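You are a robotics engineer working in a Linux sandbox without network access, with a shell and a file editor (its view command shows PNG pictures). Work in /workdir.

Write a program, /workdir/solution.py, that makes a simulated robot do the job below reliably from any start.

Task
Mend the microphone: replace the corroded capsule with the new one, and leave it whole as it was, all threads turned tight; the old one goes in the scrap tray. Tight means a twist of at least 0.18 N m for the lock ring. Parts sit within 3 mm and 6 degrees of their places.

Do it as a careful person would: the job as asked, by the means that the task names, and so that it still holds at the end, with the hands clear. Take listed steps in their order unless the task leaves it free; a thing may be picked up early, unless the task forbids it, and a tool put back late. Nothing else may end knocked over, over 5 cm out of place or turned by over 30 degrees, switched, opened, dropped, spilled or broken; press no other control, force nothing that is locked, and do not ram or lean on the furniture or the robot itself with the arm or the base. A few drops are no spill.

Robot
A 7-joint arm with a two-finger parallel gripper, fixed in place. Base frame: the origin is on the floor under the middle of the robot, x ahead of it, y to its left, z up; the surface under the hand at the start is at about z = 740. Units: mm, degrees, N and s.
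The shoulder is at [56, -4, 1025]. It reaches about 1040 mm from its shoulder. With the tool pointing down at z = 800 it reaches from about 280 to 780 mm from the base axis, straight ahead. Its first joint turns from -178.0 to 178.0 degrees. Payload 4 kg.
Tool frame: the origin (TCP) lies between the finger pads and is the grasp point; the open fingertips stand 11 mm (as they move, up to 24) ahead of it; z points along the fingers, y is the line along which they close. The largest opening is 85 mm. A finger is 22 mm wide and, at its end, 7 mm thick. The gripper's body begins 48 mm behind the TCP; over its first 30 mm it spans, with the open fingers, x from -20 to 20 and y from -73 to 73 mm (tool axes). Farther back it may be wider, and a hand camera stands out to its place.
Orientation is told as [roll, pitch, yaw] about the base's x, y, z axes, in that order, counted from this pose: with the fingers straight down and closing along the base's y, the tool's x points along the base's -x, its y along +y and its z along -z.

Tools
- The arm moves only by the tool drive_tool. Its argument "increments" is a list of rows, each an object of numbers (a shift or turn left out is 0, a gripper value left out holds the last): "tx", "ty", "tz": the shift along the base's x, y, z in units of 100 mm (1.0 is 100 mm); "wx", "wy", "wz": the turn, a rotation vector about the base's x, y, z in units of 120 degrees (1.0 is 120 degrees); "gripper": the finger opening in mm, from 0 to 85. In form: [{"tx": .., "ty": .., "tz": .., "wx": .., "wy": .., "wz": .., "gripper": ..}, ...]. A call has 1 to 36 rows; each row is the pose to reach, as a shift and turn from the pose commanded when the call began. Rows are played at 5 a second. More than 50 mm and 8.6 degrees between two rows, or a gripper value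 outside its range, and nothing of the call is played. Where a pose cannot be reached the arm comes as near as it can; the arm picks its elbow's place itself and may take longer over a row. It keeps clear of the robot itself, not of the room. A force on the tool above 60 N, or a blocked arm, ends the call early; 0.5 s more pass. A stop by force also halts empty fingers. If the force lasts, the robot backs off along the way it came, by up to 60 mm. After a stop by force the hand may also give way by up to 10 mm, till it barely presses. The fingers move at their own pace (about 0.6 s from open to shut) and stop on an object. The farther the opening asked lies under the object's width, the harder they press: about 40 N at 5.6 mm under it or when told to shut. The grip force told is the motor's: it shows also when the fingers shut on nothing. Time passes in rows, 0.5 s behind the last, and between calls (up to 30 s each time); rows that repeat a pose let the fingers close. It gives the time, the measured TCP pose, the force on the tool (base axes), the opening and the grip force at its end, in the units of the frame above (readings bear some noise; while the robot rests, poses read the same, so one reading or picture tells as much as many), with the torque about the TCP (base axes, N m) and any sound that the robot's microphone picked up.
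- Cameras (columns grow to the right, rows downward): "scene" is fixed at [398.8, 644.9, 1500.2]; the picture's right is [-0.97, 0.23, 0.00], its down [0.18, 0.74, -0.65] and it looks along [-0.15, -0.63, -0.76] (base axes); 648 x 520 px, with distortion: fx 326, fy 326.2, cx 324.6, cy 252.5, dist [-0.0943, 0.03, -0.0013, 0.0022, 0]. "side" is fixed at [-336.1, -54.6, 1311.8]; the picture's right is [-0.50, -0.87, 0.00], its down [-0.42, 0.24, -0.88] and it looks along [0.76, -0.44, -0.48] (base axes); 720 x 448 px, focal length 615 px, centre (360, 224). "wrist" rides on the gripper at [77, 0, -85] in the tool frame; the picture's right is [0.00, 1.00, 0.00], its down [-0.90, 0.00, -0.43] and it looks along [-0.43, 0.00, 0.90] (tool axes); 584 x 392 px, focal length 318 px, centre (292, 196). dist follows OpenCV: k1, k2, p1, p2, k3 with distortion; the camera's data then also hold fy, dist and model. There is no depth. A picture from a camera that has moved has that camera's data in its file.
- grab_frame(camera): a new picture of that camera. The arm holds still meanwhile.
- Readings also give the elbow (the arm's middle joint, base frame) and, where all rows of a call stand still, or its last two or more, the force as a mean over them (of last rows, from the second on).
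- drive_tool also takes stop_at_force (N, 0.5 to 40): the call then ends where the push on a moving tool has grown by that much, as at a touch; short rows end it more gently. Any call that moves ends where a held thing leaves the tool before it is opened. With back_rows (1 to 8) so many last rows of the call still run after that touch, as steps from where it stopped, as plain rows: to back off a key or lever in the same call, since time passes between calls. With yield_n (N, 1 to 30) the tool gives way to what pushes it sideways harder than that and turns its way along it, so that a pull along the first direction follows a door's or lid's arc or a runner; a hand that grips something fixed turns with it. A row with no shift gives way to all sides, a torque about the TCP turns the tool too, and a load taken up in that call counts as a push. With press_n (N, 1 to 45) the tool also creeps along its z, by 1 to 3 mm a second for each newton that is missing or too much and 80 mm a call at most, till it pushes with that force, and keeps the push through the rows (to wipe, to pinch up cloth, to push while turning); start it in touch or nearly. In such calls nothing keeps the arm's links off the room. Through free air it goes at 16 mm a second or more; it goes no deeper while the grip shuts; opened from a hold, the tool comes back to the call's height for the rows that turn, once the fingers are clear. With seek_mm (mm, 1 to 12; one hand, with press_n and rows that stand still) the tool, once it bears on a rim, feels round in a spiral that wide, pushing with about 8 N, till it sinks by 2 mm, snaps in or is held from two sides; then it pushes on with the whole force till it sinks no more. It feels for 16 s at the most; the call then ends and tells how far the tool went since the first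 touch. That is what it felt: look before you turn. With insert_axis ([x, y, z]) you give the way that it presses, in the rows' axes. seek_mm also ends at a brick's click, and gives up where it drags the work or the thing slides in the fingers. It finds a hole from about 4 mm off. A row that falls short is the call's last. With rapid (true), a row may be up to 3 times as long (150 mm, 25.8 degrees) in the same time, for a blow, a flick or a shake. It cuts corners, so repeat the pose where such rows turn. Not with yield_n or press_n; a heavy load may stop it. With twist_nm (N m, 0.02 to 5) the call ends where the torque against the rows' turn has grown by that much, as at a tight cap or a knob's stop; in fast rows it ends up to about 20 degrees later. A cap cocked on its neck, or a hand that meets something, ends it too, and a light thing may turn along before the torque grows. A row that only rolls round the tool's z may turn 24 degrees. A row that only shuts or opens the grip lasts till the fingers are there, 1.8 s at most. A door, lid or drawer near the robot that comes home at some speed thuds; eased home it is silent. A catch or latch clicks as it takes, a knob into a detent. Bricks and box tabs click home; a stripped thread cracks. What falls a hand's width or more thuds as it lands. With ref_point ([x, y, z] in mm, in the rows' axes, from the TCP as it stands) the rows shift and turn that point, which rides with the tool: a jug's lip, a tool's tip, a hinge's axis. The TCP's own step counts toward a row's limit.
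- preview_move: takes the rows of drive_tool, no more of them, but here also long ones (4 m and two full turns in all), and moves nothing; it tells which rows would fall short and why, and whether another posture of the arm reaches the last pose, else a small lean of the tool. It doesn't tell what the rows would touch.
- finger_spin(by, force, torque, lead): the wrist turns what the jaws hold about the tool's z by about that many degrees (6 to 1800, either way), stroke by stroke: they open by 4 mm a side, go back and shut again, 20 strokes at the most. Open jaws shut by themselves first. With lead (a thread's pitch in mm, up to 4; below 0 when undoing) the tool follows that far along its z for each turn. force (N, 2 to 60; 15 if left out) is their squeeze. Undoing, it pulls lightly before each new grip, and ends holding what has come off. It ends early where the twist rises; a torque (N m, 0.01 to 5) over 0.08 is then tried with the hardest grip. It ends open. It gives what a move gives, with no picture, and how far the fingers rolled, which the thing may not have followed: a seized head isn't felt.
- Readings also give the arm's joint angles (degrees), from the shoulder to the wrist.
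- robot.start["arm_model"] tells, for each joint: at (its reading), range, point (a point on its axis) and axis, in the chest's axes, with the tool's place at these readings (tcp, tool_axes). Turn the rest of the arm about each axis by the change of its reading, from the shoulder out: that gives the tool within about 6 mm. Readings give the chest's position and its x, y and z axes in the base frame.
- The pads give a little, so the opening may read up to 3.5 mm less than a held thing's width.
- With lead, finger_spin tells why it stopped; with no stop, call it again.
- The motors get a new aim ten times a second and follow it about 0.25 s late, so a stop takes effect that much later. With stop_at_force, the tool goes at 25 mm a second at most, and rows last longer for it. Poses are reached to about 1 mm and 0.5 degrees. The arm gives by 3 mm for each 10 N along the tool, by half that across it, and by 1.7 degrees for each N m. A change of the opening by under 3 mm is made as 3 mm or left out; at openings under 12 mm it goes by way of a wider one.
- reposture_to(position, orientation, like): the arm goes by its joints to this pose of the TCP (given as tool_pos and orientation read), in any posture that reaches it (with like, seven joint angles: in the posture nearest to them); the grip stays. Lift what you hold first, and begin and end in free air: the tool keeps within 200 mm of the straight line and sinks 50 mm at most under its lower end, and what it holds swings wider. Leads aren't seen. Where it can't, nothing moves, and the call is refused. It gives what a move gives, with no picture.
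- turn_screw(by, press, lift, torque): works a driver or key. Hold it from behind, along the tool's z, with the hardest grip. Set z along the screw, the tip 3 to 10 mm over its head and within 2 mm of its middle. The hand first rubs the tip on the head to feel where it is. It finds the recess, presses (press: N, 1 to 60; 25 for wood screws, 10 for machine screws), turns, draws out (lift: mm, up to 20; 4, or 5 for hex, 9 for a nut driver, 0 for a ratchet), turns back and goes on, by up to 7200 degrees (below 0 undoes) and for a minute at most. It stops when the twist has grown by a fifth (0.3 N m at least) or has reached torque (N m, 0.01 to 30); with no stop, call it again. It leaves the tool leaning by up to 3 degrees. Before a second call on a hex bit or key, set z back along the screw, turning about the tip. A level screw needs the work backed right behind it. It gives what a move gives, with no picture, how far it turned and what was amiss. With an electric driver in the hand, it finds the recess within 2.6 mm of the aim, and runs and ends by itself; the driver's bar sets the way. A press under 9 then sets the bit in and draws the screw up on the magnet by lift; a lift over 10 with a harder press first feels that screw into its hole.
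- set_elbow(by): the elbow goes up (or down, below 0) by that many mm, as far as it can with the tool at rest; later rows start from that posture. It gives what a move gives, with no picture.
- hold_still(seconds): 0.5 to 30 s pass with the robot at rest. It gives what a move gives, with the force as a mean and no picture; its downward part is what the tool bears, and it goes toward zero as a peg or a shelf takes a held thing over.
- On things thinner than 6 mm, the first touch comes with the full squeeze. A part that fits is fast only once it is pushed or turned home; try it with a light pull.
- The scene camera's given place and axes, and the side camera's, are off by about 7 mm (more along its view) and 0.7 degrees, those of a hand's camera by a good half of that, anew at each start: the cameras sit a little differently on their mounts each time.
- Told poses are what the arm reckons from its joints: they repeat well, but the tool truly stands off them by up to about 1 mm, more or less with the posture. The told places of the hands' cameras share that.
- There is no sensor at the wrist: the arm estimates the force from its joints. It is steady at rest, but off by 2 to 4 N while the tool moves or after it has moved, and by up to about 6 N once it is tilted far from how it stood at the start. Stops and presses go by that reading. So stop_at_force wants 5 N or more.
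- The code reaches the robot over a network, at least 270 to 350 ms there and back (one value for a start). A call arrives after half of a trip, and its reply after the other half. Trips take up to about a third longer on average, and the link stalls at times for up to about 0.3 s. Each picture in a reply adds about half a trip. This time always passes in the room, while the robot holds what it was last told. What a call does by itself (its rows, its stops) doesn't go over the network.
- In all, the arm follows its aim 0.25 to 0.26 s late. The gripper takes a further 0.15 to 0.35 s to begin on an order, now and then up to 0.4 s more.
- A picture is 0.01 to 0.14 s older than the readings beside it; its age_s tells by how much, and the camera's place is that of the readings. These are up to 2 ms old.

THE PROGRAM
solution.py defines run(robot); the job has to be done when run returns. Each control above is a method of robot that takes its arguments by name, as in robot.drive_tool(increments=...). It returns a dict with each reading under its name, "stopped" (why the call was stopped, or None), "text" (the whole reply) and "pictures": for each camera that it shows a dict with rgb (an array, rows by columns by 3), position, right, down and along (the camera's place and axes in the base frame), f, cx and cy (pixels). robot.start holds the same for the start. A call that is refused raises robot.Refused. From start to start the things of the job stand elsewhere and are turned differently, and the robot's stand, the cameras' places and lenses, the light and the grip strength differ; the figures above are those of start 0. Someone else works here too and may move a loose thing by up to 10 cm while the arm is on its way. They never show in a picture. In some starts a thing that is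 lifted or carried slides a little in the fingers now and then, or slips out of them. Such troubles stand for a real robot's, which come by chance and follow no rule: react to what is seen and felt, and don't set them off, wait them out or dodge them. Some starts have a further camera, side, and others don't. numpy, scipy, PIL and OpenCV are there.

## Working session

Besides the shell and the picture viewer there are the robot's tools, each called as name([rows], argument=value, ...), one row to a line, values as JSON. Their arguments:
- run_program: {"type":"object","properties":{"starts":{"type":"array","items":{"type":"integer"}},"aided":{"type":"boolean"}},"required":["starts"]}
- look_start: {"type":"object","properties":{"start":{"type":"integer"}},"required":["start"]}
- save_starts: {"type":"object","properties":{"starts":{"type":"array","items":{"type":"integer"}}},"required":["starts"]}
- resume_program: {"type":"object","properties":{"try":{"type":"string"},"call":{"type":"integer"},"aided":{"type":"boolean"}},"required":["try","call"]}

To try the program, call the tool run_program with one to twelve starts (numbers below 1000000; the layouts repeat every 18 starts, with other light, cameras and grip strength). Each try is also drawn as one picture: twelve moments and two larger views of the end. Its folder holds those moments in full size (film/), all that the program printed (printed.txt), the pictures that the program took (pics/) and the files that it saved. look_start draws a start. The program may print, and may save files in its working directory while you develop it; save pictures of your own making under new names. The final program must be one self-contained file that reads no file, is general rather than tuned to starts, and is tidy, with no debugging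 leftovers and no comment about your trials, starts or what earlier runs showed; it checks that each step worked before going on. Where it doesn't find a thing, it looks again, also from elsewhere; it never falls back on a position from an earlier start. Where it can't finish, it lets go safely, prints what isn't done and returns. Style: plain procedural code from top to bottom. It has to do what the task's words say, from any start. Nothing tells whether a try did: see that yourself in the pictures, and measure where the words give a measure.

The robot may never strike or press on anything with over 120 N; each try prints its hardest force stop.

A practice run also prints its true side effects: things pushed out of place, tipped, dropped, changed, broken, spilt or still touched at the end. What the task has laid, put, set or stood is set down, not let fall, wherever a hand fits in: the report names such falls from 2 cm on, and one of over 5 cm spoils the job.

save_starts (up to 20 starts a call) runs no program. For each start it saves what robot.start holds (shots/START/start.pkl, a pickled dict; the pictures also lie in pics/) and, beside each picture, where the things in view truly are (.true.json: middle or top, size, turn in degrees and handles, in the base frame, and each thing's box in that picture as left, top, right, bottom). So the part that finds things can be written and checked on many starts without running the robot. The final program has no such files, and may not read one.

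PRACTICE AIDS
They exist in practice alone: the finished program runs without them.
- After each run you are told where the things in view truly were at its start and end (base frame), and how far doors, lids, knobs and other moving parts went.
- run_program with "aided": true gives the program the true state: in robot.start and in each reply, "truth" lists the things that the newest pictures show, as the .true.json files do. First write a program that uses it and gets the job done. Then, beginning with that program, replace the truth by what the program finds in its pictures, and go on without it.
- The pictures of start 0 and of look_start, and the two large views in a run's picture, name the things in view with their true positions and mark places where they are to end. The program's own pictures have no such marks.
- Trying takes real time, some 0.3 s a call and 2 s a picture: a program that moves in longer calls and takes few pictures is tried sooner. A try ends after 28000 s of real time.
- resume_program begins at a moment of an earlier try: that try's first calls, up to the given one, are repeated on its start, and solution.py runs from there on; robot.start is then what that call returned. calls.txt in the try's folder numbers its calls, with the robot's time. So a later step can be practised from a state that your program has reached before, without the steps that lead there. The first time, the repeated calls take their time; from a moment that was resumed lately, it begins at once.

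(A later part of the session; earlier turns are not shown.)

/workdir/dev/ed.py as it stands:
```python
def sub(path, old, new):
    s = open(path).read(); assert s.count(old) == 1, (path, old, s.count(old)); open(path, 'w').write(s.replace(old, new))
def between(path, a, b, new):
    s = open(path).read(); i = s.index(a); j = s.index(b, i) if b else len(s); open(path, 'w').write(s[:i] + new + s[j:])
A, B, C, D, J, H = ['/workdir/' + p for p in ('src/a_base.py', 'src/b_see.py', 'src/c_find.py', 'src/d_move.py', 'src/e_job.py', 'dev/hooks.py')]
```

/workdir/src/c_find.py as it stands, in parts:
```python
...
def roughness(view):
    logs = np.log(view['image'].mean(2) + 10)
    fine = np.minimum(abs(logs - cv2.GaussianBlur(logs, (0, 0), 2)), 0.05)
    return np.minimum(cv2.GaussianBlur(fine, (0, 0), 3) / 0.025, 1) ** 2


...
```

```bash
cd /workdir && cat src/d_move.py
```

```text
# ---------------------------------------------------------------- moving

def tool_pose():
    reading = state['reading']
    return np.array(reading['tool_pos'], float), rot('xyz', reading['orientation']) @ hand(180)


def measure_arm(start):
    joints = np.array(start['arm_model']['point'], float)
    state['shoulder'] = at_height(joints[0], joints[1, 2]) @ np.array(start['chest axes']) + start['chest position']
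    state['links'] = [np.linalg.norm(a - b) for a, b in
                      ((joints[1], joints[3]), (joints[3], joints[5]), (joints[5], start['arm_model']['tcp']))]


def outward(point):
    """The azimuth in which the arm points to get there."""
    return heading(point - state['shoulder'])


def wrist_of(tool):
    return tool[0] - state['links'][2] * tool[1][:, 2] - state['shoulder']


def swing_and_azimuth(rotation):
    """Split a tool's rotation into a lean and the camera's azimuth without that lean."""
    axis = np.cross(-UP, rotation[:, 2])
    swing = axis * np.degrees(np.arccos(np.clip(-rotation[2, 2], -1, 1))) / (np.linalg.norm(axis) + 1e-12)
    return swing, heading(turn_by(-swing) @ rotation[:, 0])


def twist_of(tool):
    """How far the camera is turned from pointing away from the robot."""
    return wrap(swing_and_azimuth(tool[1])[1] - outward(tool[0]))


def comfortable(tool):
    """Whether the arm, elbow up, takes this pose well inside the ranges of its joints."""
    upper, lower, _ = state['links']
    wrist = wrist_of(tool)
    span = np.linalg.norm(wrist)
    if not 280 < span < upper + lower - 20 or np.hypot(*wrist[:2]) < 220:
        return False
    rise = np.arcsin(wrist[2] / span) - np.arccos((span ** 2 + lower ** 2 - upper ** 2) / (2 * span * lower))
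    forearm = np.cos(rise) * toward(heading(wrist)) + np.sin(rise) * UP
    hinge = np.cross(tool[1][:, 2], forearm)
    bend = np.degrees(np.arccos(forearm @ tool[1][:, 2]))
    roll = np.degrees(np.arctan2(-hinge @ tool[1][:, 0], hinge @ tool[1][:, 1]))
    twist = twist_of(tool)
    return 12 < bend < 108 and max(abs(roll), abs(twist)) < 163 and abs(roll - twist) < 100


def eased(tool):
    """The pose with the fingers swung outward as far as the arm needs to reach it."""
    point, rotation = tool
    for _ in range(100):
        if np.linalg.norm(wrist_of((point, rotation))) < sum(state['links'][:2]) - 16:
            break
        rotation = turn_by(0.5 * toward(outward(point) - 90)) @ rotation
    return point, rotation


def note(reading, aim=None):
    """Keep a reading, and with it the commanded pose as the mean of what the last readings tell of it."""
    state['reading'] = reading
    state['snapped'] |= 'snap' in reading['text']
    now = tool_pose()
    if aim is None or distance(aim, now) > 2.5:
        state['aim'], state['calls'] = now, 1
    else:
        state['calls'] += 1
        share = 1 / min(state['calls'], 8)
        state['aim'] = aim[0] + share * (now[0] - aim[0]), turn_by(share * turn_of(now[1] @ aim[1].T)) @ aim[1]
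    return reading


def gripping():
    return state['reading']['finger_gap'] > state['narrowest'] and state['reading']['finger_force'] > 0.7


def drive(poses, gap=None, origin=None, **options):
    """Play poses as rows, each a step from the commanded pose."""
    point, rotation = origin or state['aim']
    rows = []
    for to, turned in poses:
        steps = np.r_[(to - point) / 100, turn_of(turned @ rotation.T) / 120]
        rows.append(dict(zip(('tx', 'ty', 'tz', 'wx', 'wy', 'wz'), steps.tolist())))
        if gap is not None:
            rows[-1]['gripper'] = float(gap)
    reading = state['robot'].drive_tool(increments=rows, **options)
    note(reading, None if reading['stopped'] or 'press_n' in options else poses[-1])
    if state['held'] and ('left the tool' in (reading['stopped'] or '') or not gripping()):
        note(state['robot'].hold_still(seconds=1), state['aim'])
        if not gripping():
            raise Slipped
    return reading


def move(goal, step=30.0, turn_step=7.0, **options):
    """A short, straight move."""
    point, rotation = state['aim']
    shift, turn = goal[0] - point, turn_of(goal[1] @ rotation.T)
    count = int(np.clip(np.ceil(max(np.linalg.norm(shift) / step, np.linalg.norm(turn) / turn_step)), 1, 36))
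    return drive([(point + share * shift, turn_by(share * turn) @ rotation)
                  for share in np.arange(1, count + 1) / count], **options)


def rise(by, **options):
    return move(raised(state['aim'], by), **options)


def roll(by, **options):
    return move((state['aim'][0], rot('z', by) @ state['aim'][1]), **options)


def set_gap(gap):
    return drive([state['aim']] * 3, gap)


def travel(goal, gap=None):
    """Go up, across with the hand upright and the wrist turning within its range, and down to the goal."""
    start = state['aim']
    swing, last_swing = swing_and_azimuth(start[1])[0], swing_and_azimuth(goal[1])[0]
    joint = state['reading']['joint angles'][6]
    first = np.r_[start[0], swing, joint + wrap(twist_of(start) - joint)]
    last = np.r_[goal[0], last_swing, twist_of(goal)]
    stops = [first, last]
    if np.linalg.norm(last[:2] - first[:2]) > 20 or np.linalg.norm(last[3:] - first[3:]) > 15:
        above, over = (np.r_[stop[:2], max(stop[2], CRUISE), stop[3:]] for stop in stops)
        level = np.r_[1, 1, 1, 0, 0, 0, 1] if np.linalg.norm(last_swing - swing) > 30 or abs(last[6] - first[6]) > 60 else 1
        stops = [first, above, above * level, over * level, over, last]
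    poses, (stride, turn) = [start], (22, 5) if state['held'] else (40, 8)
    for stop, following in zip(stops, stops[1:]):
        way = np.linspace(stop, following, int(np.linalg.norm((following - stop) * ([0.2] * 3 + [1] * 4))) + 2)
        way = [eased((at[:3], turn_by(at[3:6]) @ hand(outward(at[:3]) + at[6]))) for at in way]
        for here, ahead in zip(way, way[1:]):
            if distance(ahead, poses[-1]) > stride or np.linalg.norm(turn_of(ahead[1] @ poses[-1][1].T)) > turn:
                poses.append(here)
        poses.append(way[-1])
    for done in range(0, len(poses) - 1, 20):
        stopped = drive(poses[done + 1:done + 21], gap, poses[done])['stopped']
        if stopped and 'left the tool' in stopped:
            return travel(goal, gap)
        if stopped:
            raise RuntimeError('the arm was stopped on its way: ' + stopped)


def descend(goal, beyond=0.0):
    """Feel down to the goal, and slowly beyond it, passing brief jolts; tell how far above it the tool ends."""
    touched = np.inf
    for _ in range(6):
        slow = beyond and state['aim'][0][2] - goal[0][2] < 9
        stopped = move(raised(goal, -beyond if slow else 6 * (beyond > 0)), 2 if slow else 30, stop_at_force=7)['stopped']
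        above = tool_pose()[0][2] - goal[0][2]
        if stopped and (above < 2 or touched - above < 1) or not stopped and (slow or not beyond):
            break
        touched = above if stopped else touched
    return above
```

```bash
cd /workdir && sed -n 1,330p src/e_job.py
```

```text
# ---------------------------------------------------------------- keeping track of the bench

def look_from(point, azimuth, lean=0.0):
    travel((point, hand(azimuth, lean)))
    return look()


def overview(pose, spread=1.0):
    """High pictures of the bench around a pose whose x points away from the robot."""
    spots = [(-90, -210 * spread, 360), (40, 0, 360), (-110, 150 * spread, 360)]
    if (state['aim'][0] - pose[0]) @ pose[1][:, 1] > 0:
        spots.reverse()
    return [look_from(placed(np.array(spot), pose), heading(pose[1][:, 0]), 25) for spot in spots]


def find_microphone():
    """Look along the bench for the microphone, and learn from it how the camera sits on the hand."""
    first, model, lens_slack = outward(state['aim'][0]), model_of('microphone'), (4, 4, 4, 0.5, 0.5, 0.5)
    for turn in (0, 30, -30, 60, -60, 95, -95, 130, -130):
        state['lens'] = np.zeros(6)
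        azimuth = np.clip(first + turn, -160, 160)
        view = look_from(at_height(state['shoulder'] + 430 * toward(azimuth), TABLE + 400), azimuth, 25)
        centre_map(view['position'])
        pose = search([view], 'microphone', patches([view], 'microphone'))
        if not pose:
            continue
        azimuth = outward(pose[0])
        views = overview(upright(pose[0], azimuth))
        pose, quality = fit(views, model, pose, SLIDING, (12, 7, 4, 2.5), lens_slack)
        if quality < 0.55:
            continue
        state['lens'] = np.zeros(6)
        near = [look_from(pose[0] + height * UP + aside * toward(azimuth + twist + 90), azimuth + twist, lean)
                for twist, height, aside, lean in ((0, 220, 0, 25), (45, 280, 70, 0), (135, 205, 0, 0),
                                                   (-45, 205, 0, 0), (-135, 280, -70, 0))]
        pose, quality = fit(near, model, pose, SLIDING, (14, 8, 4, 2.5), lens_slack)
        if quality > 0.7:
            places['microphone'] = pose
            centre_map(pose[0])
            state['mat'] = find_mat(views)
            centre_map(state['mat'][0])
            return
    raise RuntimeError('the microphone was not found')


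def survey(spread=1.0, within=True):
    """Find every thing anew and map what stands around."""
    views = state['views'] = overview(state['mat'], spread)
    within &= off_mat(state['grid']) < 160 * max(spread, 1)
    for name, pose in places.items():
        if not pose or fit(views, model_of(name), pose, slack_of(name, pose), (4, 2.5))[1] < 0.5:
            places[name] = search(views, name, patches(views, name, within)) or pose
    map_clutter(views)


def refit(views, name):
    """Bring a thing's pose up to date; tell whether it is still about where it was."""
    pose, model, least = places[name], model_of(name), 0.5
    if name == 'microphone':
        pose, quality = fit(views, STAND, pose, SLIDING)
        least = 0 if quality > 0.6 else least
        if 'basket' not in fitted:
            pose = max((upright(pose[0], yaw) for yaw in range(0, 180, 6)),
                       key=lambda pose: agreement(views, model[2:], pose, 2))
    elif name in fallen:
        pose = search(views, name, [pose[0]]) or pose
    pose, quality = fit(views, model, pose, slack_of(name, pose), (9, 5, 2.5, 2.5))
    if quality < least or np.hypot(*(pose[0] - places[name][0])[:2]) > 10:
        return False
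    places[name] = pose
    return True


def look_at(name, both_sides):
    spot = places[name][0]
    top = max(points[:, 2].max() for points, _ in model_of(name))
    height = TABLE + top + 42 if name == 'microphone' and not state['held'] else CRUISE
    side = 90 if state['reading']['joint angles'][6] > 0 else -90
    twists = (side, -side) if both_sides else (0,)
    return [look_from(at_height(spot, height), outward(spot) + twist) for twist in twists]


def locate(name, both_sides=False):
    """Measure a thing's pose from just above it. If it is not where it was, search near by, then all over."""
    unseen = np.ones((CELLS, CELLS), bool)
    for spread in (0, 0, 0, 1.0, 0, 1.7, 0, 0.3, 0, 1.0, 0, 0):
        if places[name]:
            views = look_at(name, both_sides or name in fallen)
            if refit(views, name):
                return views
            fallen.update({name} & set(RESTS))
            found = search(views, name, patches(views, name, unseen & around(places[name], 150)))
            if not found and both_sides:
                unseen &= ~around(places[name], 40)
            places[name] = found or (None if both_sides else places[name])
        if spread and not places[name]:
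            survey(spread, unseen.copy())
        both_sides = True
    raise RuntimeError(f'the {name} was not found')


def spots_on_mat(margin, spacing):
    spots = state['grid'][::spacing, ::spacing].reshape(-1, 3)
    return spots[off_mat(spots) < -margin]


def workable(tool):
    return comfortable(tool) and comfortable(raised(tool, 50))


def best_of(choices, lack):
    """The choice with the highest score, which comes first in it; the next best each time the way was blocked."""
    if not choices:
        raise RuntimeError(lack)
    return sorted(choices, key=lambda choice: -choice[0])[state['blocked'] % len(choices)]


# ---------------------------------------------------------------- holding things

def close_on(name, pose, tool, width):
    """Go down around a thing and grip it; on a miss, open and go back up."""
    opening = state['reading']['finger_gap']
    move(raised(tool, state['aim'][0][2] - tool[0][2]))
    if descend(tool) > 2.5:
        state['blocked'] += 1
    else:
        state['narrowest'] = (SQUEEZE[name] if name == 'foam' else width) - 4.5
        if set_gap(SQUEEZE[name])['finger_gap'] < width + 4.5 and gripping():
            point, rotation = compose(inverse(state['aim']), pose)
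            point[1] = (pose[0] - tool[0]) @ tool[1][:, 1]
            state.update(held=name, hold=(point, rotation), blocked=0)
            return True
        set_gap(opening)
    rise(50)
    return False


def pick_up(name, tool, opening, width):
    """Take a thing off the bench, after a last look from just above it."""
    was = places[name]
    travel(raised(tool, 45), opening)
    pose, quality = fit([look()], model_of(name), was, slack_of(name, was)[:6] + (0, 0, 0))
    tool = compose(pose, compose(inverse(was), tool))
    if quality < 0.4 or distance(pose, was) > 5 or not close_on(name, pose, tool, width):
        return False
    del places[name]
    return True


def holding_at(pose):
    """The tool's pose that gives the held thing this pose."""
    return compose(pose, inverse(state['hold']))


def measure_hold():
    """See how the held thing sits between the fingers, in which it may have slid."""
    view, hold = look(), state['hold']
    point, rotation = view['tool']
    view.update(hidden=view['fingers'], position=(view['position'] - point) @ rotation, axes=rotation.T @ view['axes'])
    fits = [fit([view], model_of(state['held']), (hold[0] + shift, hold[1]), (2, 0.5, 2, 0, 3, 0, 0, 3, 0), (5, 2.5))
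            for shift in box((-5, 0, 5), (0,), (-7, -3.5, 0, 3.5, 7))]
    pose, quality = max(fits, key=lambda found: found[1] - distance(found[0], hold) / 150)
    if quality > 0.4 and distance(pose, hold) < 12:
        state['hold'] = pose


def let_go(opening):
    state['held'] = None
    set_gap(opening)
    rise(50)


def free_spot(name, rest):
    """The pose in which the held part is best put down: with room for the hand, also to turn it up later."""
    room, points, choices = free_room([name]), hand_points(opening_for(name)), []
    target = places['holder' if name == 'new capsule' else 'microphone']
    for spot in spots_on_mat(35, 8):
        space = clearance(room, lathe((40 if rest == LIES else 30, 2)), upright(spot))
        inward = placed(spot, inverse(state['mat']))[0] + MAT_HALVES[0]
        poses = [resting(name, rest, spot, yaw) for yaw in range(0, 360, 10) if space > 3]
        later = [rest == STANDS or workable(slanted_grasp(name, pose)) for pose in poses]
        for k, pose in enumerate(poses):
            if later[k - 1] and later[k] and later[(k + 1) % 36] and workable(holding_at(pose)):
                tools = [holding_at(pose)] + ([] if rest == STANDS else [slanted_grasp(name, pose)])
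                margin = min([35, space + 5] + [clearance(room, points, tool) + 5 for tool in tools])
                cost = distance(pose, target) / 25 + abs(twist_of(tools[0])) / 60 - min(inward, 140) / 20
                choices.append((margin - cost, pose))
    return best_of(choices, f'there is no room for the {name}')[1]


def set_down(pose):
    """Lower the held part until it rests in this pose, and let go."""
    name, gap = state['held'], state['reading']['finger_gap']
    travel(raised(holding_at(pose), 30))
    descend(holding_at(pose), 10)
    places[name] = pose
    let_go(max(opening_for(name), gap + 10))


# ---------------------------------------------------------------- turning parts the right way up

def opening_for(name):
    return ACROSS[name] + (13 if 'capsule' in name else 22)


def grip_point(name, rest, lean):
    """Where in the tool's frame to hold a part's middle so that the fingertips stay just off the bench."""
    height = RESTS[name][rest][1]
    aside = -6.5 * lean / 55 if height < 15 else 0
    depth = (height - 2.5 - (11 - abs(aside)) * np.sin(np.radians(abs(lean)))) / np.cos(np.radians(lean))
    return np.array([aside, 0, max(fingertip(ACROSS[name]) - depth, 0)])


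def slanted_grasp(name, pose):
    """The tool's pose from which a quarter turn about the closing line brings a part nearer to standing."""
    rest, rests = rest_of(pose), RESTS[name]
    points = grip_point(name, rest, 55), grip_point(name, rest - 1, 55 - rests[rest][0] + rests[rest - 1][0])
    rotation = hand(heading(pose[1][:, 0]) + 90, 55)
    return pose[0] - rotation @ max(points, key=lambda point: point[2]), rotation


def steep_grasp(name):
    """The roomiest way to take a lying part from above: its score, the tool's pose, the opening and the width."""
    room, solid_room, choices = free_room([name]), free_room([name], False), []
    middle, ahead = places[name][0], heading(-places[name][1][:, 2])
    across = [(0, shift, ACROSS[name]) for shift in box((0, -12, 12) if name != 'ring' else (0,), (0,), (0, 10))]
    for turn, shift, width in STEEP_GRIPS if 'capsule' in name else across:
        ways = []
        for spare, side, lean in box((13, 7), (0, 180), range(-30, 31, 10)):
            points, rotation = hand_points(width + spare), hand(ahead + turn + side, lean)
            tool = middle + rot('z', ahead) @ shift - rotation @ grip_point(name, LIES, lean), rotation
            if workable(tool):
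                tips = points[:, 2] > 0
                margin = min(clearance(room, points[tips], tool) + 6, clearance(room, points[~tips], tool), 16)
                margin += 4 * min(clearance(solid_room, points, tool) - 3, 0)
                cost = abs(lean) / 10 + abs(turn) / 10 + np.linalg.norm(shift) / 8 - spare / 6
                ways.append((margin - cost, tool, width + spare, width))
        choices += sorted(ways, key=lambda way: way[0])[-1:]
    return best_of(choices, f'the {name} lies out of reach')


def tip_over(name):
    """Push a capsule that rests on its rim over onto a face, with the fingers shut."""
    (middle, rotation), room, points, choices = places[name], free_room([name]), hand_points(0), []
    for side, turn, lean in box((-1, 1), (0, 180), range(-30, 31, 10)):
        way, turned = side * rotation[:, 1], hand(heading(rotation[:, 2]) + turn, lean)
        tool = middle + 8 * UP - 20 * way - fingertip(0) * turned[:, 2], turned
        if workable(tool):
            fall = clearance(room, lathe((16, 0)), upright(at_height(middle + 22 * way, TABLE)))
            cost = abs(lean) / 5 + abs(twist_of(tool)) / 60
            choices.append((min(clearance(room, points, tool), fall + 10, 20) - cost, tool, way))
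    _, tool, way = best_of(choices, f'the {name} lies out of reach')
    travel(raised(tool, 45), 0)
    if descend(tool) < 2.5:
        move((tool[0] + 24 * way, tool[1]), 4, stop_at_force=10)
    rise(50)
    set_gap(85)


def take_lying(name):
    """Pick a lying part up from above, or make that possible; tell whether it is held."""
    if on_its_rim(places[name]):
        tip_over(name)
        return False
    score, *grasp = steep_grasp(name)
    near = [(distance(pose, places[name]), other) for other, pose in places.items()
            if other in ('foam', 'ring', 'basket') and rest_of(pose) == STANDS]
    if score > 0 or not near or min(near)[0] > 110:
        return pick_up(name, *grasp)
    if stand_up(min(near)[1]) and take_standing(min(near)[1]):
        put_aside()
    return False


def standing_grasps(name, pose, room):
    """The ways to take a standing part from above, a capsule by its faces, each after its score."""
    keyed, choices = 'capsule' in name, []
    points = hand_points(WIDTH[name] + 20)
    for azimuth in heading(pose[1][:, 0]) + np.r_[0, 180] if keyed else outward(pose[0]) + np.arange(-150, 151, 30):
        for lean in (0, -7, 7, -14, 14) + (() if keyed else (-21, 21)):
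            tool = pose[0] - GRIP[name] * hand(azimuth, lean)[:, 2], hand(azimuth, lean)
            if workable(tool):
                cost = abs(lean) / 2 + abs(twist_of(tool)) / 90 + 20 * abs(tool[1][:, 1] @ pose[1][:, 2])
                choices.append((min(clearance(room, points, tool), 15) - cost, tool))
    return choices


def take_standing(name):
    tool = best_of(standing_grasps(name, places[name], free_room([name])), f'the {name} is out of reach')[1]
    return pick_up(name, tool, WIDTH[name] + 20, WIDTH[name])


def put_in_holder():
    """Stand the held capsule in the holder, turned so that the hand has most room; else lay it down."""
    name, choices = state['held'], []
    room, points = free_room([name]), hand_points(50)
    for yaw in range(0, 360, 10):
        pose = resting(name, STANDS, places['holder'][0], yaw)
        if workable(holding_at(pose)):
            later = max([score for score, _ in standing_grasps(name, pose, room)], default=-99)
            choices.append((min(clearance(room, points, holding_at(pose)), 25) + min(later - 8, 0), pose))
    goal = best_of([choice for choice in choices if choice[0] > -15], 'there is no room at the holder')[1]
    travel(raised(holding_at(goal), 35))
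    measure_hold()
    move(raised(holding_at(goal), 25))
    if descend(holding_at(goal), 8) < 5:
        places[name] = goal
        let_go(50)
    else:
        set_down(free_spot(name, LIES))


def put_aside():
    """Put the held part down the way up in which it is held, the new capsule into its holder."""
    name = state['held']
    if name == 'new capsule':
        put_in_holder()
    else:
        set_down(free_spot(name, rest_of(compose(state['aim'], state['hold']))))


def stand_up(name):
    """Work toward a part standing the right way up, the capsule in its holder; tell whether it does."""
    close = locate(name, not places[name] or rest_of(places[name]) != STANDS)
    pose, rest = places[name], rest_of(places[name])
    if rest == STANDS and settled(name, pose):
        return True
    map_clutter(close + state['views'])
```

```bash
cd /workdir && sed -n 330,640p src/e_job.py; cat dev/hooks.py; cat dev/drop.py
```

```text
    map_clutter(close + state['views'])
    room, points, ways = free_room([name]), hand_points(opening_for(name)), []
    if rest == LIES and not on_its_rim(pose) or settled(name, pose):
        poses = [(pose[0], rot('z', yaw) @ pose[1]) for yaw in range(0, 1 if rest == LIES else 360, 10)]
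        ways = [(min(clearance(room, points, slanted_grasp(name, pose)), 30), pose)
                for pose in poses if workable(slanted_grasp(name, pose))]
    if state['blocked'] or max([space for space, _ in ways], default=0) < 7:
        if rest == LIES and take_lying(name):
            set_down(free_spot(name, LIES))
        elif rest != LIES and take_standing(name):
            put_aside()
        return False
    places[name] = max(ways, key=lambda way: way[0])[1]
    if name == 'new capsule':
        locate('holder')
    if pick_up(name, slanted_grasp(name, places[name]), opening_for(name), ACROSS[name]):
        if name == 'new capsule':
            put_in_holder()
        else:
            set_down(free_spot(name, rest - 1))
    return False


# ---------------------------------------------------------------- the parts of the microphone

def seat_of(name):
    point, rotation = raised(places['microphone'], SEAT[name])
    return point, rotation if 'capsule' in name else np.eye(3)


def least_twisted(tools):
    return min(tools, key=lambda tool: (not workable(tool), abs(twist_of(tool))))


def grip_fitted(name, above=0):
    """Grip a part that is on the microphone; tell whether that worked."""
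    locate('microphone')
    pose = raised(seat_of(name), above)
    azimuths = heading(pose[1][:, 0]) + np.r_[0, 180] if 'capsule' in name else [outward(pose[0])]
    tool = least_twisted([(pose[0] + GRIP[name] * UP, hand(azimuth)) for azimuth in azimuths])
    travel((at_height(tool[0], state['aim'][0][2]), tool[1]), min(WIDTH[name] + 24, 85))
    return close_on(name, pose, tool, WIDTH[name])


def lift_off(name):
    """Draw the held part straight up until it is clear of the microphone; let go of it if it sticks."""
    if 'capsule' in name:
        rise(25, step=2)
    clear = raised(state['aim'], ENTRY[name] + 20)
    for _ in range(3):
        if not move(clear, stop_at_force=10)['stopped']:
            fitted.remove(name)
            return True
    let_go(opening_for(name))
    return False


def unscrew():
    """Loosen the ring while pressing the microphone onto the mat, then spin it off."""
    if state['tight']:
        rise(-7)
        roll(60)
        rise(7)
    state.update(tight=False, turned=0)
    for _ in range(4):
        if 'come off' in (note(state['robot'].finger_spin(by=-1800, force=30, lead=-1))['stopped'] or ''):
            set_gap(0)
            return
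    raise RuntimeError('the ring does not come off its thread')


def screw_tight():
    """Spin the ring down its thread, then tighten it while pressing the microphone onto the mat."""
    for _ in range(4):
        reading = note(state['robot'].finger_spin(by=900, force=20, lead=1, torque=0.25))
        state['turned'] += reading['fingers rolled']
        if reading['stopped']:
            set_gap(0)
            rise(-6)
            state['tight'] = 'torque' in (roll(-36, turn_step=1.5, twist_nm=0.35)['stopped'] or '')
            rise(3)
            if state['tight']:
                return


def seated(name):
    """Look from two sides whether a part sits in its place; the ring must be tight at the end of its thread."""
    if name == 'ring' and not (state['tight'] and state['turned'] > THREAD):
        return False
    views, seat = locate('microphone', True), seat_of(name)
    pose, quality = fit(views, shown_when_fitted(name), seat, (1, 1, 4, 2, 2, 0, 0, 0, 0), (12, 7, 4, 2.5))
    return quality > 0.4 and distance(pose, seat) < 2.5


def find_lost():
    """Find out where the part went that slipped out of the fingers: back onto the microphone, or to the bench."""
    name, state['held'] = state['held'], None
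    spot = upright(at_height(state['aim'][0], TABLE))
    print(f'the {name} slipped out of the fingers')
    set_gap(min(state['reading']['finger_gap'] + 15, 85))
    travel(raised(state['aim'], max(CRUISE - state['aim'][0][2], 20)))
    set_gap(85)
    fitted[:] = [part for part in fitted if part != name] + [name]
    if 'capsule' not in name and distance(spot, places['microphone']) < 100 and grip_fitted(name):
        let_go(opening_for(name))
        return
    fitted.remove(name)
    survey()
    fallen.add(name)
    places[name], state['blocked'] = resting(name, LIES, spot[0], 0), 0


def take_off(name):
    """Take a part off the microphone and stand it on the mat, the new capsule in its holder."""
    if name in fitted:
        if not grip_fitted(name):
            return False
        if name == 'ring':
            unscrew()
        if not lift_off(name):
            return False
        put_aside()
    return name not in fallen or stand_up(name)


def in_tray():
    """Whether something dark that is not yellow lies in the tray."""
    views = locate('tray')
    flat, seen = laid_flat(views[0], tint(views[0]['image']), 14)
    inside = seen & (abs(placed(state['grid'], inverse(places['tray']))[..., :2]) < [48, 38]).all(-1)
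    dark = flat[..., 2] < np.percentile(flat[inside, 2], 70) - 0.4
    return (inside & dark & (flat[..., 0] < 0.7)).sum() * CELL ** 2 > 120


def lay_in_tray(tilts, height):
    """Set the held capsule down in the tray so that it comes to lie along it."""
    gap = state['reading']['finger_gap']
    locate('tray')
    room, points, choices = free_room(['tray']), hand_points(gap + 28), []
    for side in (-90, 90):
        for tilt in tilts:
            rotation = places['tray'][1] @ rot('xz', (tilt, side))
            disc = places['tray'][0] - 22 * toward(heading(rotation[:, 2])) + 33 * rotation[:, 2]
            tool = eased(raised(holding_at((at_height(disc, TABLE + height), rotation)), 30))
            choices.append((min(clearance(room, points, raised(tool, -30)), 20) - abs(twist_of(tool)) / 20, tool))
    tool = max(choices, key=lambda choice: choice[0])[1]
    travel(tool)
    descend(raised(tool, -30), 15)
    let_go(max(40, gap + 12))


def scrap(name):
    if name in fitted:
        if not (grip_fitted(name) and lift_off(name)):
            return False
        lay_in_tray((-12, 12), 37)
    if in_tray():
        places.pop(name, None)
        return True
    places.setdefault(name)
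    map_clutter(locate(name, True) + state['views'])
    if rest_of(places[name]) == STANDS:
        if take_standing(name):
            lay_in_tray((-12, 12), 37)
    elif take_lying(name):
        lay_in_tray((100,), 13)
    return False


def hover(name):
    """Carry the held part to above its seat, and give the tool's pose that seats it."""
    for _ in range(3):
        seat = seat_of(name)
        tools = [holding_at((seat[0], rot('z', yaw) @ seat[1])) for yaw in range(0, 360, 180 if 'capsule' in name else 15)]
        tool = least_twisted(tools)
        travel(raised(tool, ENTRY[name] + 28))
        pose, quality = fit([look()], STAND, places['microphone'], SLIDING)
        if quality > 0.5 and distance(pose, places['microphone']) < 2.5:
            return tool
        locate('microphone', True)
    raise RuntimeError('the microphone does not stay where it was seen')


def press_home(tool):
    """Set the held capsule's pins on the socket and press, harder each time; tell whether it snapped in."""
    state['snapped'] = False
    descend(raised(tool, 10), 14)
    for options in ({'press_n': 22}, {'press_n': 33}, {'press_n': 45}):
        if not state['snapped']:
            drive([state['aim']] * 10, insert_axis=[0, 0, -1], **options)
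    rise(state['reading']['ft_force'][2] / 2)
    return state['snapped']


def plug_in(name):
    if name in fitted:
        if not grip_fitted(name):
            return False
        tool = state['aim']
    else:
        locate('microphone', True)
        if not (stand_up(name) and take_standing(name)):
            return False
        tool = hover(name)
        fitted.append(name)
    if not press_home(tool):
        if lift_off(name):
            put_aside()
        return False
    let_go(40)
    return True


def put_back(name):
    if name not in fitted:
        if not (stand_up(name) and take_standing(name)):
            return False
        above = descend(hover(name), 10)
        fitted.append(name)
        if above > 15:
            if lift_off(name):
                put_aside()
            return False
        let_go(opening_for(name))
    if name == 'ring':
        if not grip_fitted(name, 3):
            return False
        screw_tight()
        let_go(opening_for(name))
    return True


# ---------------------------------------------------------------- the job

def attempt(step, name):
    """Repeat a step until it tells that it is done."""
    state['blocked'] = 0
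    for _ in range(12):
        try:
            if step(name):
                return
        except Slipped:
            find_lost()
    raise RuntimeError(f'the {name} could not be handled')


def mount(step, name):
    """Put a part on the microphone, anew while it does not look seated; tell whether it does in the end."""
    for tries_left in (2, 1, 0):
        attempt(step, name)
        if seated(name):
            return True
        if tries_left:
            attempt(take_off, name)
    return False


def give_up():
    """Put down what the hand holds, where it is if there is no better way, and draw back."""
    try:
        if state['held'] and state['held'] not in fitted:
            put_aside()
    except (RuntimeError, Slipped, state['robot'].Refused):
        state['held'] = None
        if gripping():
            descend((at_height(state['aim'][0], TABLE + 20), state['aim'][1]))
    let_go(min(state['reading']['finger_gap'] + 20, 85))


def begin(robot):
    state.update(robot=robot, lens=np.zeros(6), held=None, vacant=True, snapped=False, tight=True)
    fallen.clear()
    places.clear()
    places.update(dict.fromkeys(('microphone', 'holder', 'tray', 'new capsule')))
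    fitted[:] = ['old capsule', 'basket', 'ring', 'foam']
    note(robot.start)
    measure_arm(robot.start)


def run(robot):
    begin(robot)
    left = ['scrapping the old capsule'] + [f'seating the {name}' for name in ('new capsule', 'basket', 'ring', 'foam')]
    try:
        find_microphone()
        survey()
        attempt(stand_up, 'new capsule')
        survey()
        state['vacant'] = ~ndimage.binary_erosion(state['clutter'] > 0, disc(4))
        for name in ('foam', 'ring', 'basket'):
            attempt(take_off, name)
        attempt(scrap, 'old capsule')
        left.remove('scrapping the old capsule')
        for name in ('new capsule', 'basket', 'ring', 'foam'):
            if mount(plug_in if name == 'new capsule' else put_back, name):
                left.remove(f'seating the {name}')
        rise(60)
    except (RuntimeError, robot.Refused) as trouble:
        print(f'stopping: {trouble}')
        give_up()
    print('not done: ' + ', '.join(left) if left else 'the microphone is mended')


# ======== development hooks
import pickle as _pk, time as _tm, traceback as _tb
_log = open('log.txt', 'w')
_T = {}
_NAMES = {'microphone': 'studio microphone', 'holder': 'capsule holder', 'tray': 'scrap tray', 'new capsule': 'capsule', 'old capsule': 'corroded capsule',
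          'foam': 'foam windshield', 'ring': 'lock ring', 'basket': 'mesh basket'}
np.set_printoptions(precision=1, suppress=True)
def _fmt(x):
    if isinstance(x, tuple) and len(x) == 2 and getattr(x[1], 'shape', None) == (3, 3):
        return '<%s yaw %.1f tilt %.1f>' % (x[0], heading(x[1][:, 0]), np.degrees(np.arccos(np.clip(abs(x[1][2, 2]), 0, 1))))
    if isinstance(x, (tuple, list)): return '(' + ', '.join(_fmt(y) for y in x[:4]) + ')' if len(x) < 8 else '..'
    if isinstance(x, dict): return 'v%s' % x.get('n', '')
    if isinstance(x, np.ndarray): return str(x) if x.size < 10 else '..'
    if isinstance(x, float): return '%.2f' % x
    return str(x)
def _say(*a):
    print('  ' * _T.get('depth', 0) + ' '.join(x if isinstance(x, str) else _fmt(x) for x in a), file=_log, flush=True)
def _tr(name):
    for t in _T.get('truth') or []:
        if t['name'] == _NAMES.get(name) and 'centre' in t: return 'T %s y%s t%s' % (t['centre'], t['yaw'], t['tilt'])
    return ''
def _watch(r, n):
    tool = np.array(r['tool_pos'], float), rot('xyz', r['orientation']) @ hand(180)
    last = _T.setdefault('last', {})
    for name, full in _NAMES.items():
        t = next((t for t in r['truth'] or [] if t['name'] == full and 'centre' in t), None)
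        if not t: continue
        c = np.array(t['centre'], float); held = state.get('held') == name
        _T.setdefault('rel', {})[name] = compose(inverse(tool), (c, rot('z', t['yaw']) @ rot('x', t['tilt'])))
        if held:
            rel = compose(inverse(tool), (c, rot('z', t['yaw']) @ rot('x', t['tilt'])))
            was = last.get(name)
            if not was or was[0] != 'held': was = last[name] = ('held', _T.get('grip_rel', rel), _T.get('grip_tilt', t['tilt']))
            if distance(rel, was[1]) > 2.2 and r['finger_force'] > 0.8 or r['finger_force'] <= 0.8 and distance(rel, was[1]) > 15:
                _say('!! SLID', name, '#%d' % n, 'in tool', was[1][0], '->', rel[0], _tr(name), 'tool', tool, 'gap', r['finger_gap']); last[name] = ('held', rel, t['tilt'])
        else:
            was = last.get(name)
            if was and was[0] == 'free' and np.linalg.norm(c - was[1]) > 3.5: _say('!! MOVED', name, '#%d' % n, was[1], '->', _tr(name), 'tool', tool)
            if not was or was[0] != 'free' or np.linalg.norm(c - was[1]) > 3.5: last[name] = ('free', c)
def _drop(self, f, kw):
    rng = _T.setdefault('rng', np.random.default_rng(int(abs(sum(self.start['tool_pos'])) * 10 + self.start['pictures']['wrist']['rgb'].sum() % 9973)))
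    rows = kw['increments']; name = state.get('held')
    lifting = kw.get('stop_at_force') == 10
    if not name or 'gripper' in rows[0] or _T.setdefault('drops', []).count(name) >= _T.get('most', 1): return f(**kw)
    if not (lifting and rng.random() < _T.get('lift', 0) or len(rows) > 3 and name not in fitted and set(kw) == {'increments'} and rng.random() < _T['drop'].get(name, 0)):
        return f(**kw)
    _T['drops'].append(name); k = int(rng.integers(1, max(2, min(len(rows), _T.get('early', 99)))))
    if lifting:
        s = rng.uniform(0.4, 1); rows = [{a: b * s for a, b in r.items()} for r in rows]; rows.append(rows[-1]); k = len(rows) - 1
    rows = [dict(r) for r in rows[:k + 3]]; rows += [dict(rows[-1])] * 2
    for r in rows[k:]: r['gripper'] = min(state['reading']['finger_gap'] + 9, 85)
    r = f(increments=rows); s1 = r['stopped']; r = f(increments=[{'gripper': 0}] * 4)
    _say('!! DROP', name, 'row', k, str(r['tool_pos']), str(s1)[:60], str(r['stopped'])[:60]); r['stopped'] = 'the held thing left the tool'
    return r
class _Robot:
    def __init__(self, r): self._r = r; self.start = r.start; self.Refused = r.Refused; self.calls = 0; self.pics = 0
    def __getattr__(self, k):
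        f = getattr(self._r, k)
        def call(**kw):
            r = _drop(self, f, kw) if k == 'drive_tool' and _T.get('drop') else f(**kw); self.calls += 1
            if 'truth' in r: _T['truth'] = r['truth']
            if 'truth' in r and 'tool_pos' in r: _watch(r, self.calls)
            if k == 'grab_frame':
                self.pics += 1; _T['pic'] = r['pictures']['wrist']
            else:
                heard = [l for l in r['text'].split('\n') if l.startswith(('heard', 'fingers rolled')) or 'short' in l or 'since' in l]
                opts = {a: b for a, b in kw.items() if a != 'increments'}
                if heard or r['stopped'] or 'press_n' in opts or k != 'drive_tool' or abs(r['ft_force'][2]) > 8 or _T.get('verbose'):
                    _say('#%d' % self.calls, k, str(opts), 't', r['time_s'], str(r['tool_pos']), 'F', str(r['ft_force']), 'Mz', r['moment'][2], 'gap', r['finger_gap'], r['finger_force'], str(heard), (r['stopped'] or '')[:160])
            return r
        return call
def _wrap(name, after=None):
    f = globals()[name]
    def g(*a, **k):
        if name not in ('best_of', 'close_on', 'measure_hold', 'descend'): _say('>', name, *a, '#%d t%.0f' % (state['robot'].calls, state['reading']['time_s']))
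        _T['depth'] = _T.get('depth', 0) + 1
        try: r = f(*a, **k)
        finally: _T['depth'] -= 1
        if r is not None or after: _say('<', name, r, *(after(*a) if after else ()))
        return r
    globals()[name] = g
_look = look
def look():
    v = _look(); v['n'] = state['robot'].pics
    p = dict(_T['pic']); p['rgb'] = cv2.imencode('.png', p['rgb'])[1]
    p.update(tool=v['tool'], gap=state['reading']['finger_gap'], truth=_T.get('truth'), call=state['robot'].calls,
             state={k: x for k, x in state.items() if k in ('lens', 'held', 'hold', 'width', 'mat', 'shoulder', 'links')}, places=dict(places), fitted=list(fitted), fallen=list(fallen))
    _pk.dump(p, open('v%03d.pkl' % v['n'], 'wb'))
    return v
_fit = fit
def fit(views, model, pose, *a, **k):
    r = _fit(views, model, pose, *a, **k)
    if not _T.get('quiet'): _say('fit', views, 'moved', r[0][0] - pose[0], 'turn', turn_of(r[0][1] @ pose[1].T), 'q %.2f' % r[1])
    else: _T['qs'].append(round(float(r[1]), 2))
    return r
_search = search
def search(views, name, *a):
    _say('spots', str([s[:2].round().tolist() for s in a[0]])) if _T.get('verbose') else 0
    _T['quiet'] = True; _T['qs'] = []
    r = _search(views, name, *a); _T['quiet'] = False
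    _say('search', name, r, str(sorted(_T['qs'])[::-1][:5]), _tr(name)); return r
_close_on = close_on
def close_on(name, *a):
    r = _close_on(name, *a)
    if name in _T.get('rel', {}): _T['grip_rel'] = _T['rel'][name]
    else: _T.pop('grip_rel', None)
    return r
_held = lambda *a: ('hold', state.get('hold'), 'world', compose(tool_pose(), state['hold']) if state.get('hold') else None, _tr(state['held']))
for _n, _a in dict(find_microphone=lambda: (state['lens'], state['mat']), survey=None, locate=lambda n, *a: (places[n], _tr(n)), close_on=lambda *a: _held() + ('gap', state['reading']['finger_gap'], state['reading']['finger_force']), measure_hold=_held,
                   set_down=None, tip_over=None, stand_up=None, find_lost=lambda: (str(list(places)), str(fitted)), plug_in=None, scrap=None, unscrew=None, screw_tight=None, in_tray=lambda: (_tr('old capsule'),), seated=lambda n: (_tr(n),), give_up=None, lift_off=None, fell_back=None, press_home=lambda t: (_tr('new capsule'),), slide_on=lambda n, t: (_tr(n),), hover=None, descend=None,
                   take_off=None, scrap_old_capsule=None, bring_down=lambda n, *a: (_tr(n),), fit_new_capsule=None, put_back=None, best_of=None).items():
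    if _n in globals(): _wrap(_n, _a)
_give_up = give_up
def give_up():
    _say(_tb.format_exc()); _give_up()
_run = run
def run(robot):
    t0 = _tm.time(); r = _Robot(robot)
    try: _run(r)
    except Exception:
        _say(_tb.format_exc()); print(_tb.format_exc()[-120:])
    print('calls', r.calls, 'pics', r.pics, 'sim', state['reading']['time_s'], 'real', round(_tm.time() - t0))
_T.update(drop={'new capsule':0.08,'old capsule':0.2,'foam':0.2,'ring':0.2,'basket':0.2}, lift=0.4, early=8)
```

```bash
cd /workdir/dev && cat > p40.py <<'EOF'
from ed import *
sub(C, "    return np.minimum(cv2.GaussianBlur(fine, (0, 0), 3) / 0.025, 1) ** 2", "    return np.clip((cv2.GaussianBlur(fine, (0, 0), 3) / 0.025) ** 2, 0.6, 1)")
EOF
python p40.py; cd ..; grep -n "0.025" src/c_find.py; ./mk.sh dev; tail -3 solution.py
```

```text
34:    return np.clip((cv2.GaussianBlur(fine, (0, 0), 3) / 0.025) ** 2, 0.6, 1)
    except Exception:
        _say(_tb.format_exc()); print(_tb.format_exc()[-120:])
    print('calls', r.calls, 'pics', r.pics, 'sim', state['reading']['time_s'], 'real', round(_tm.time() - t0))
```

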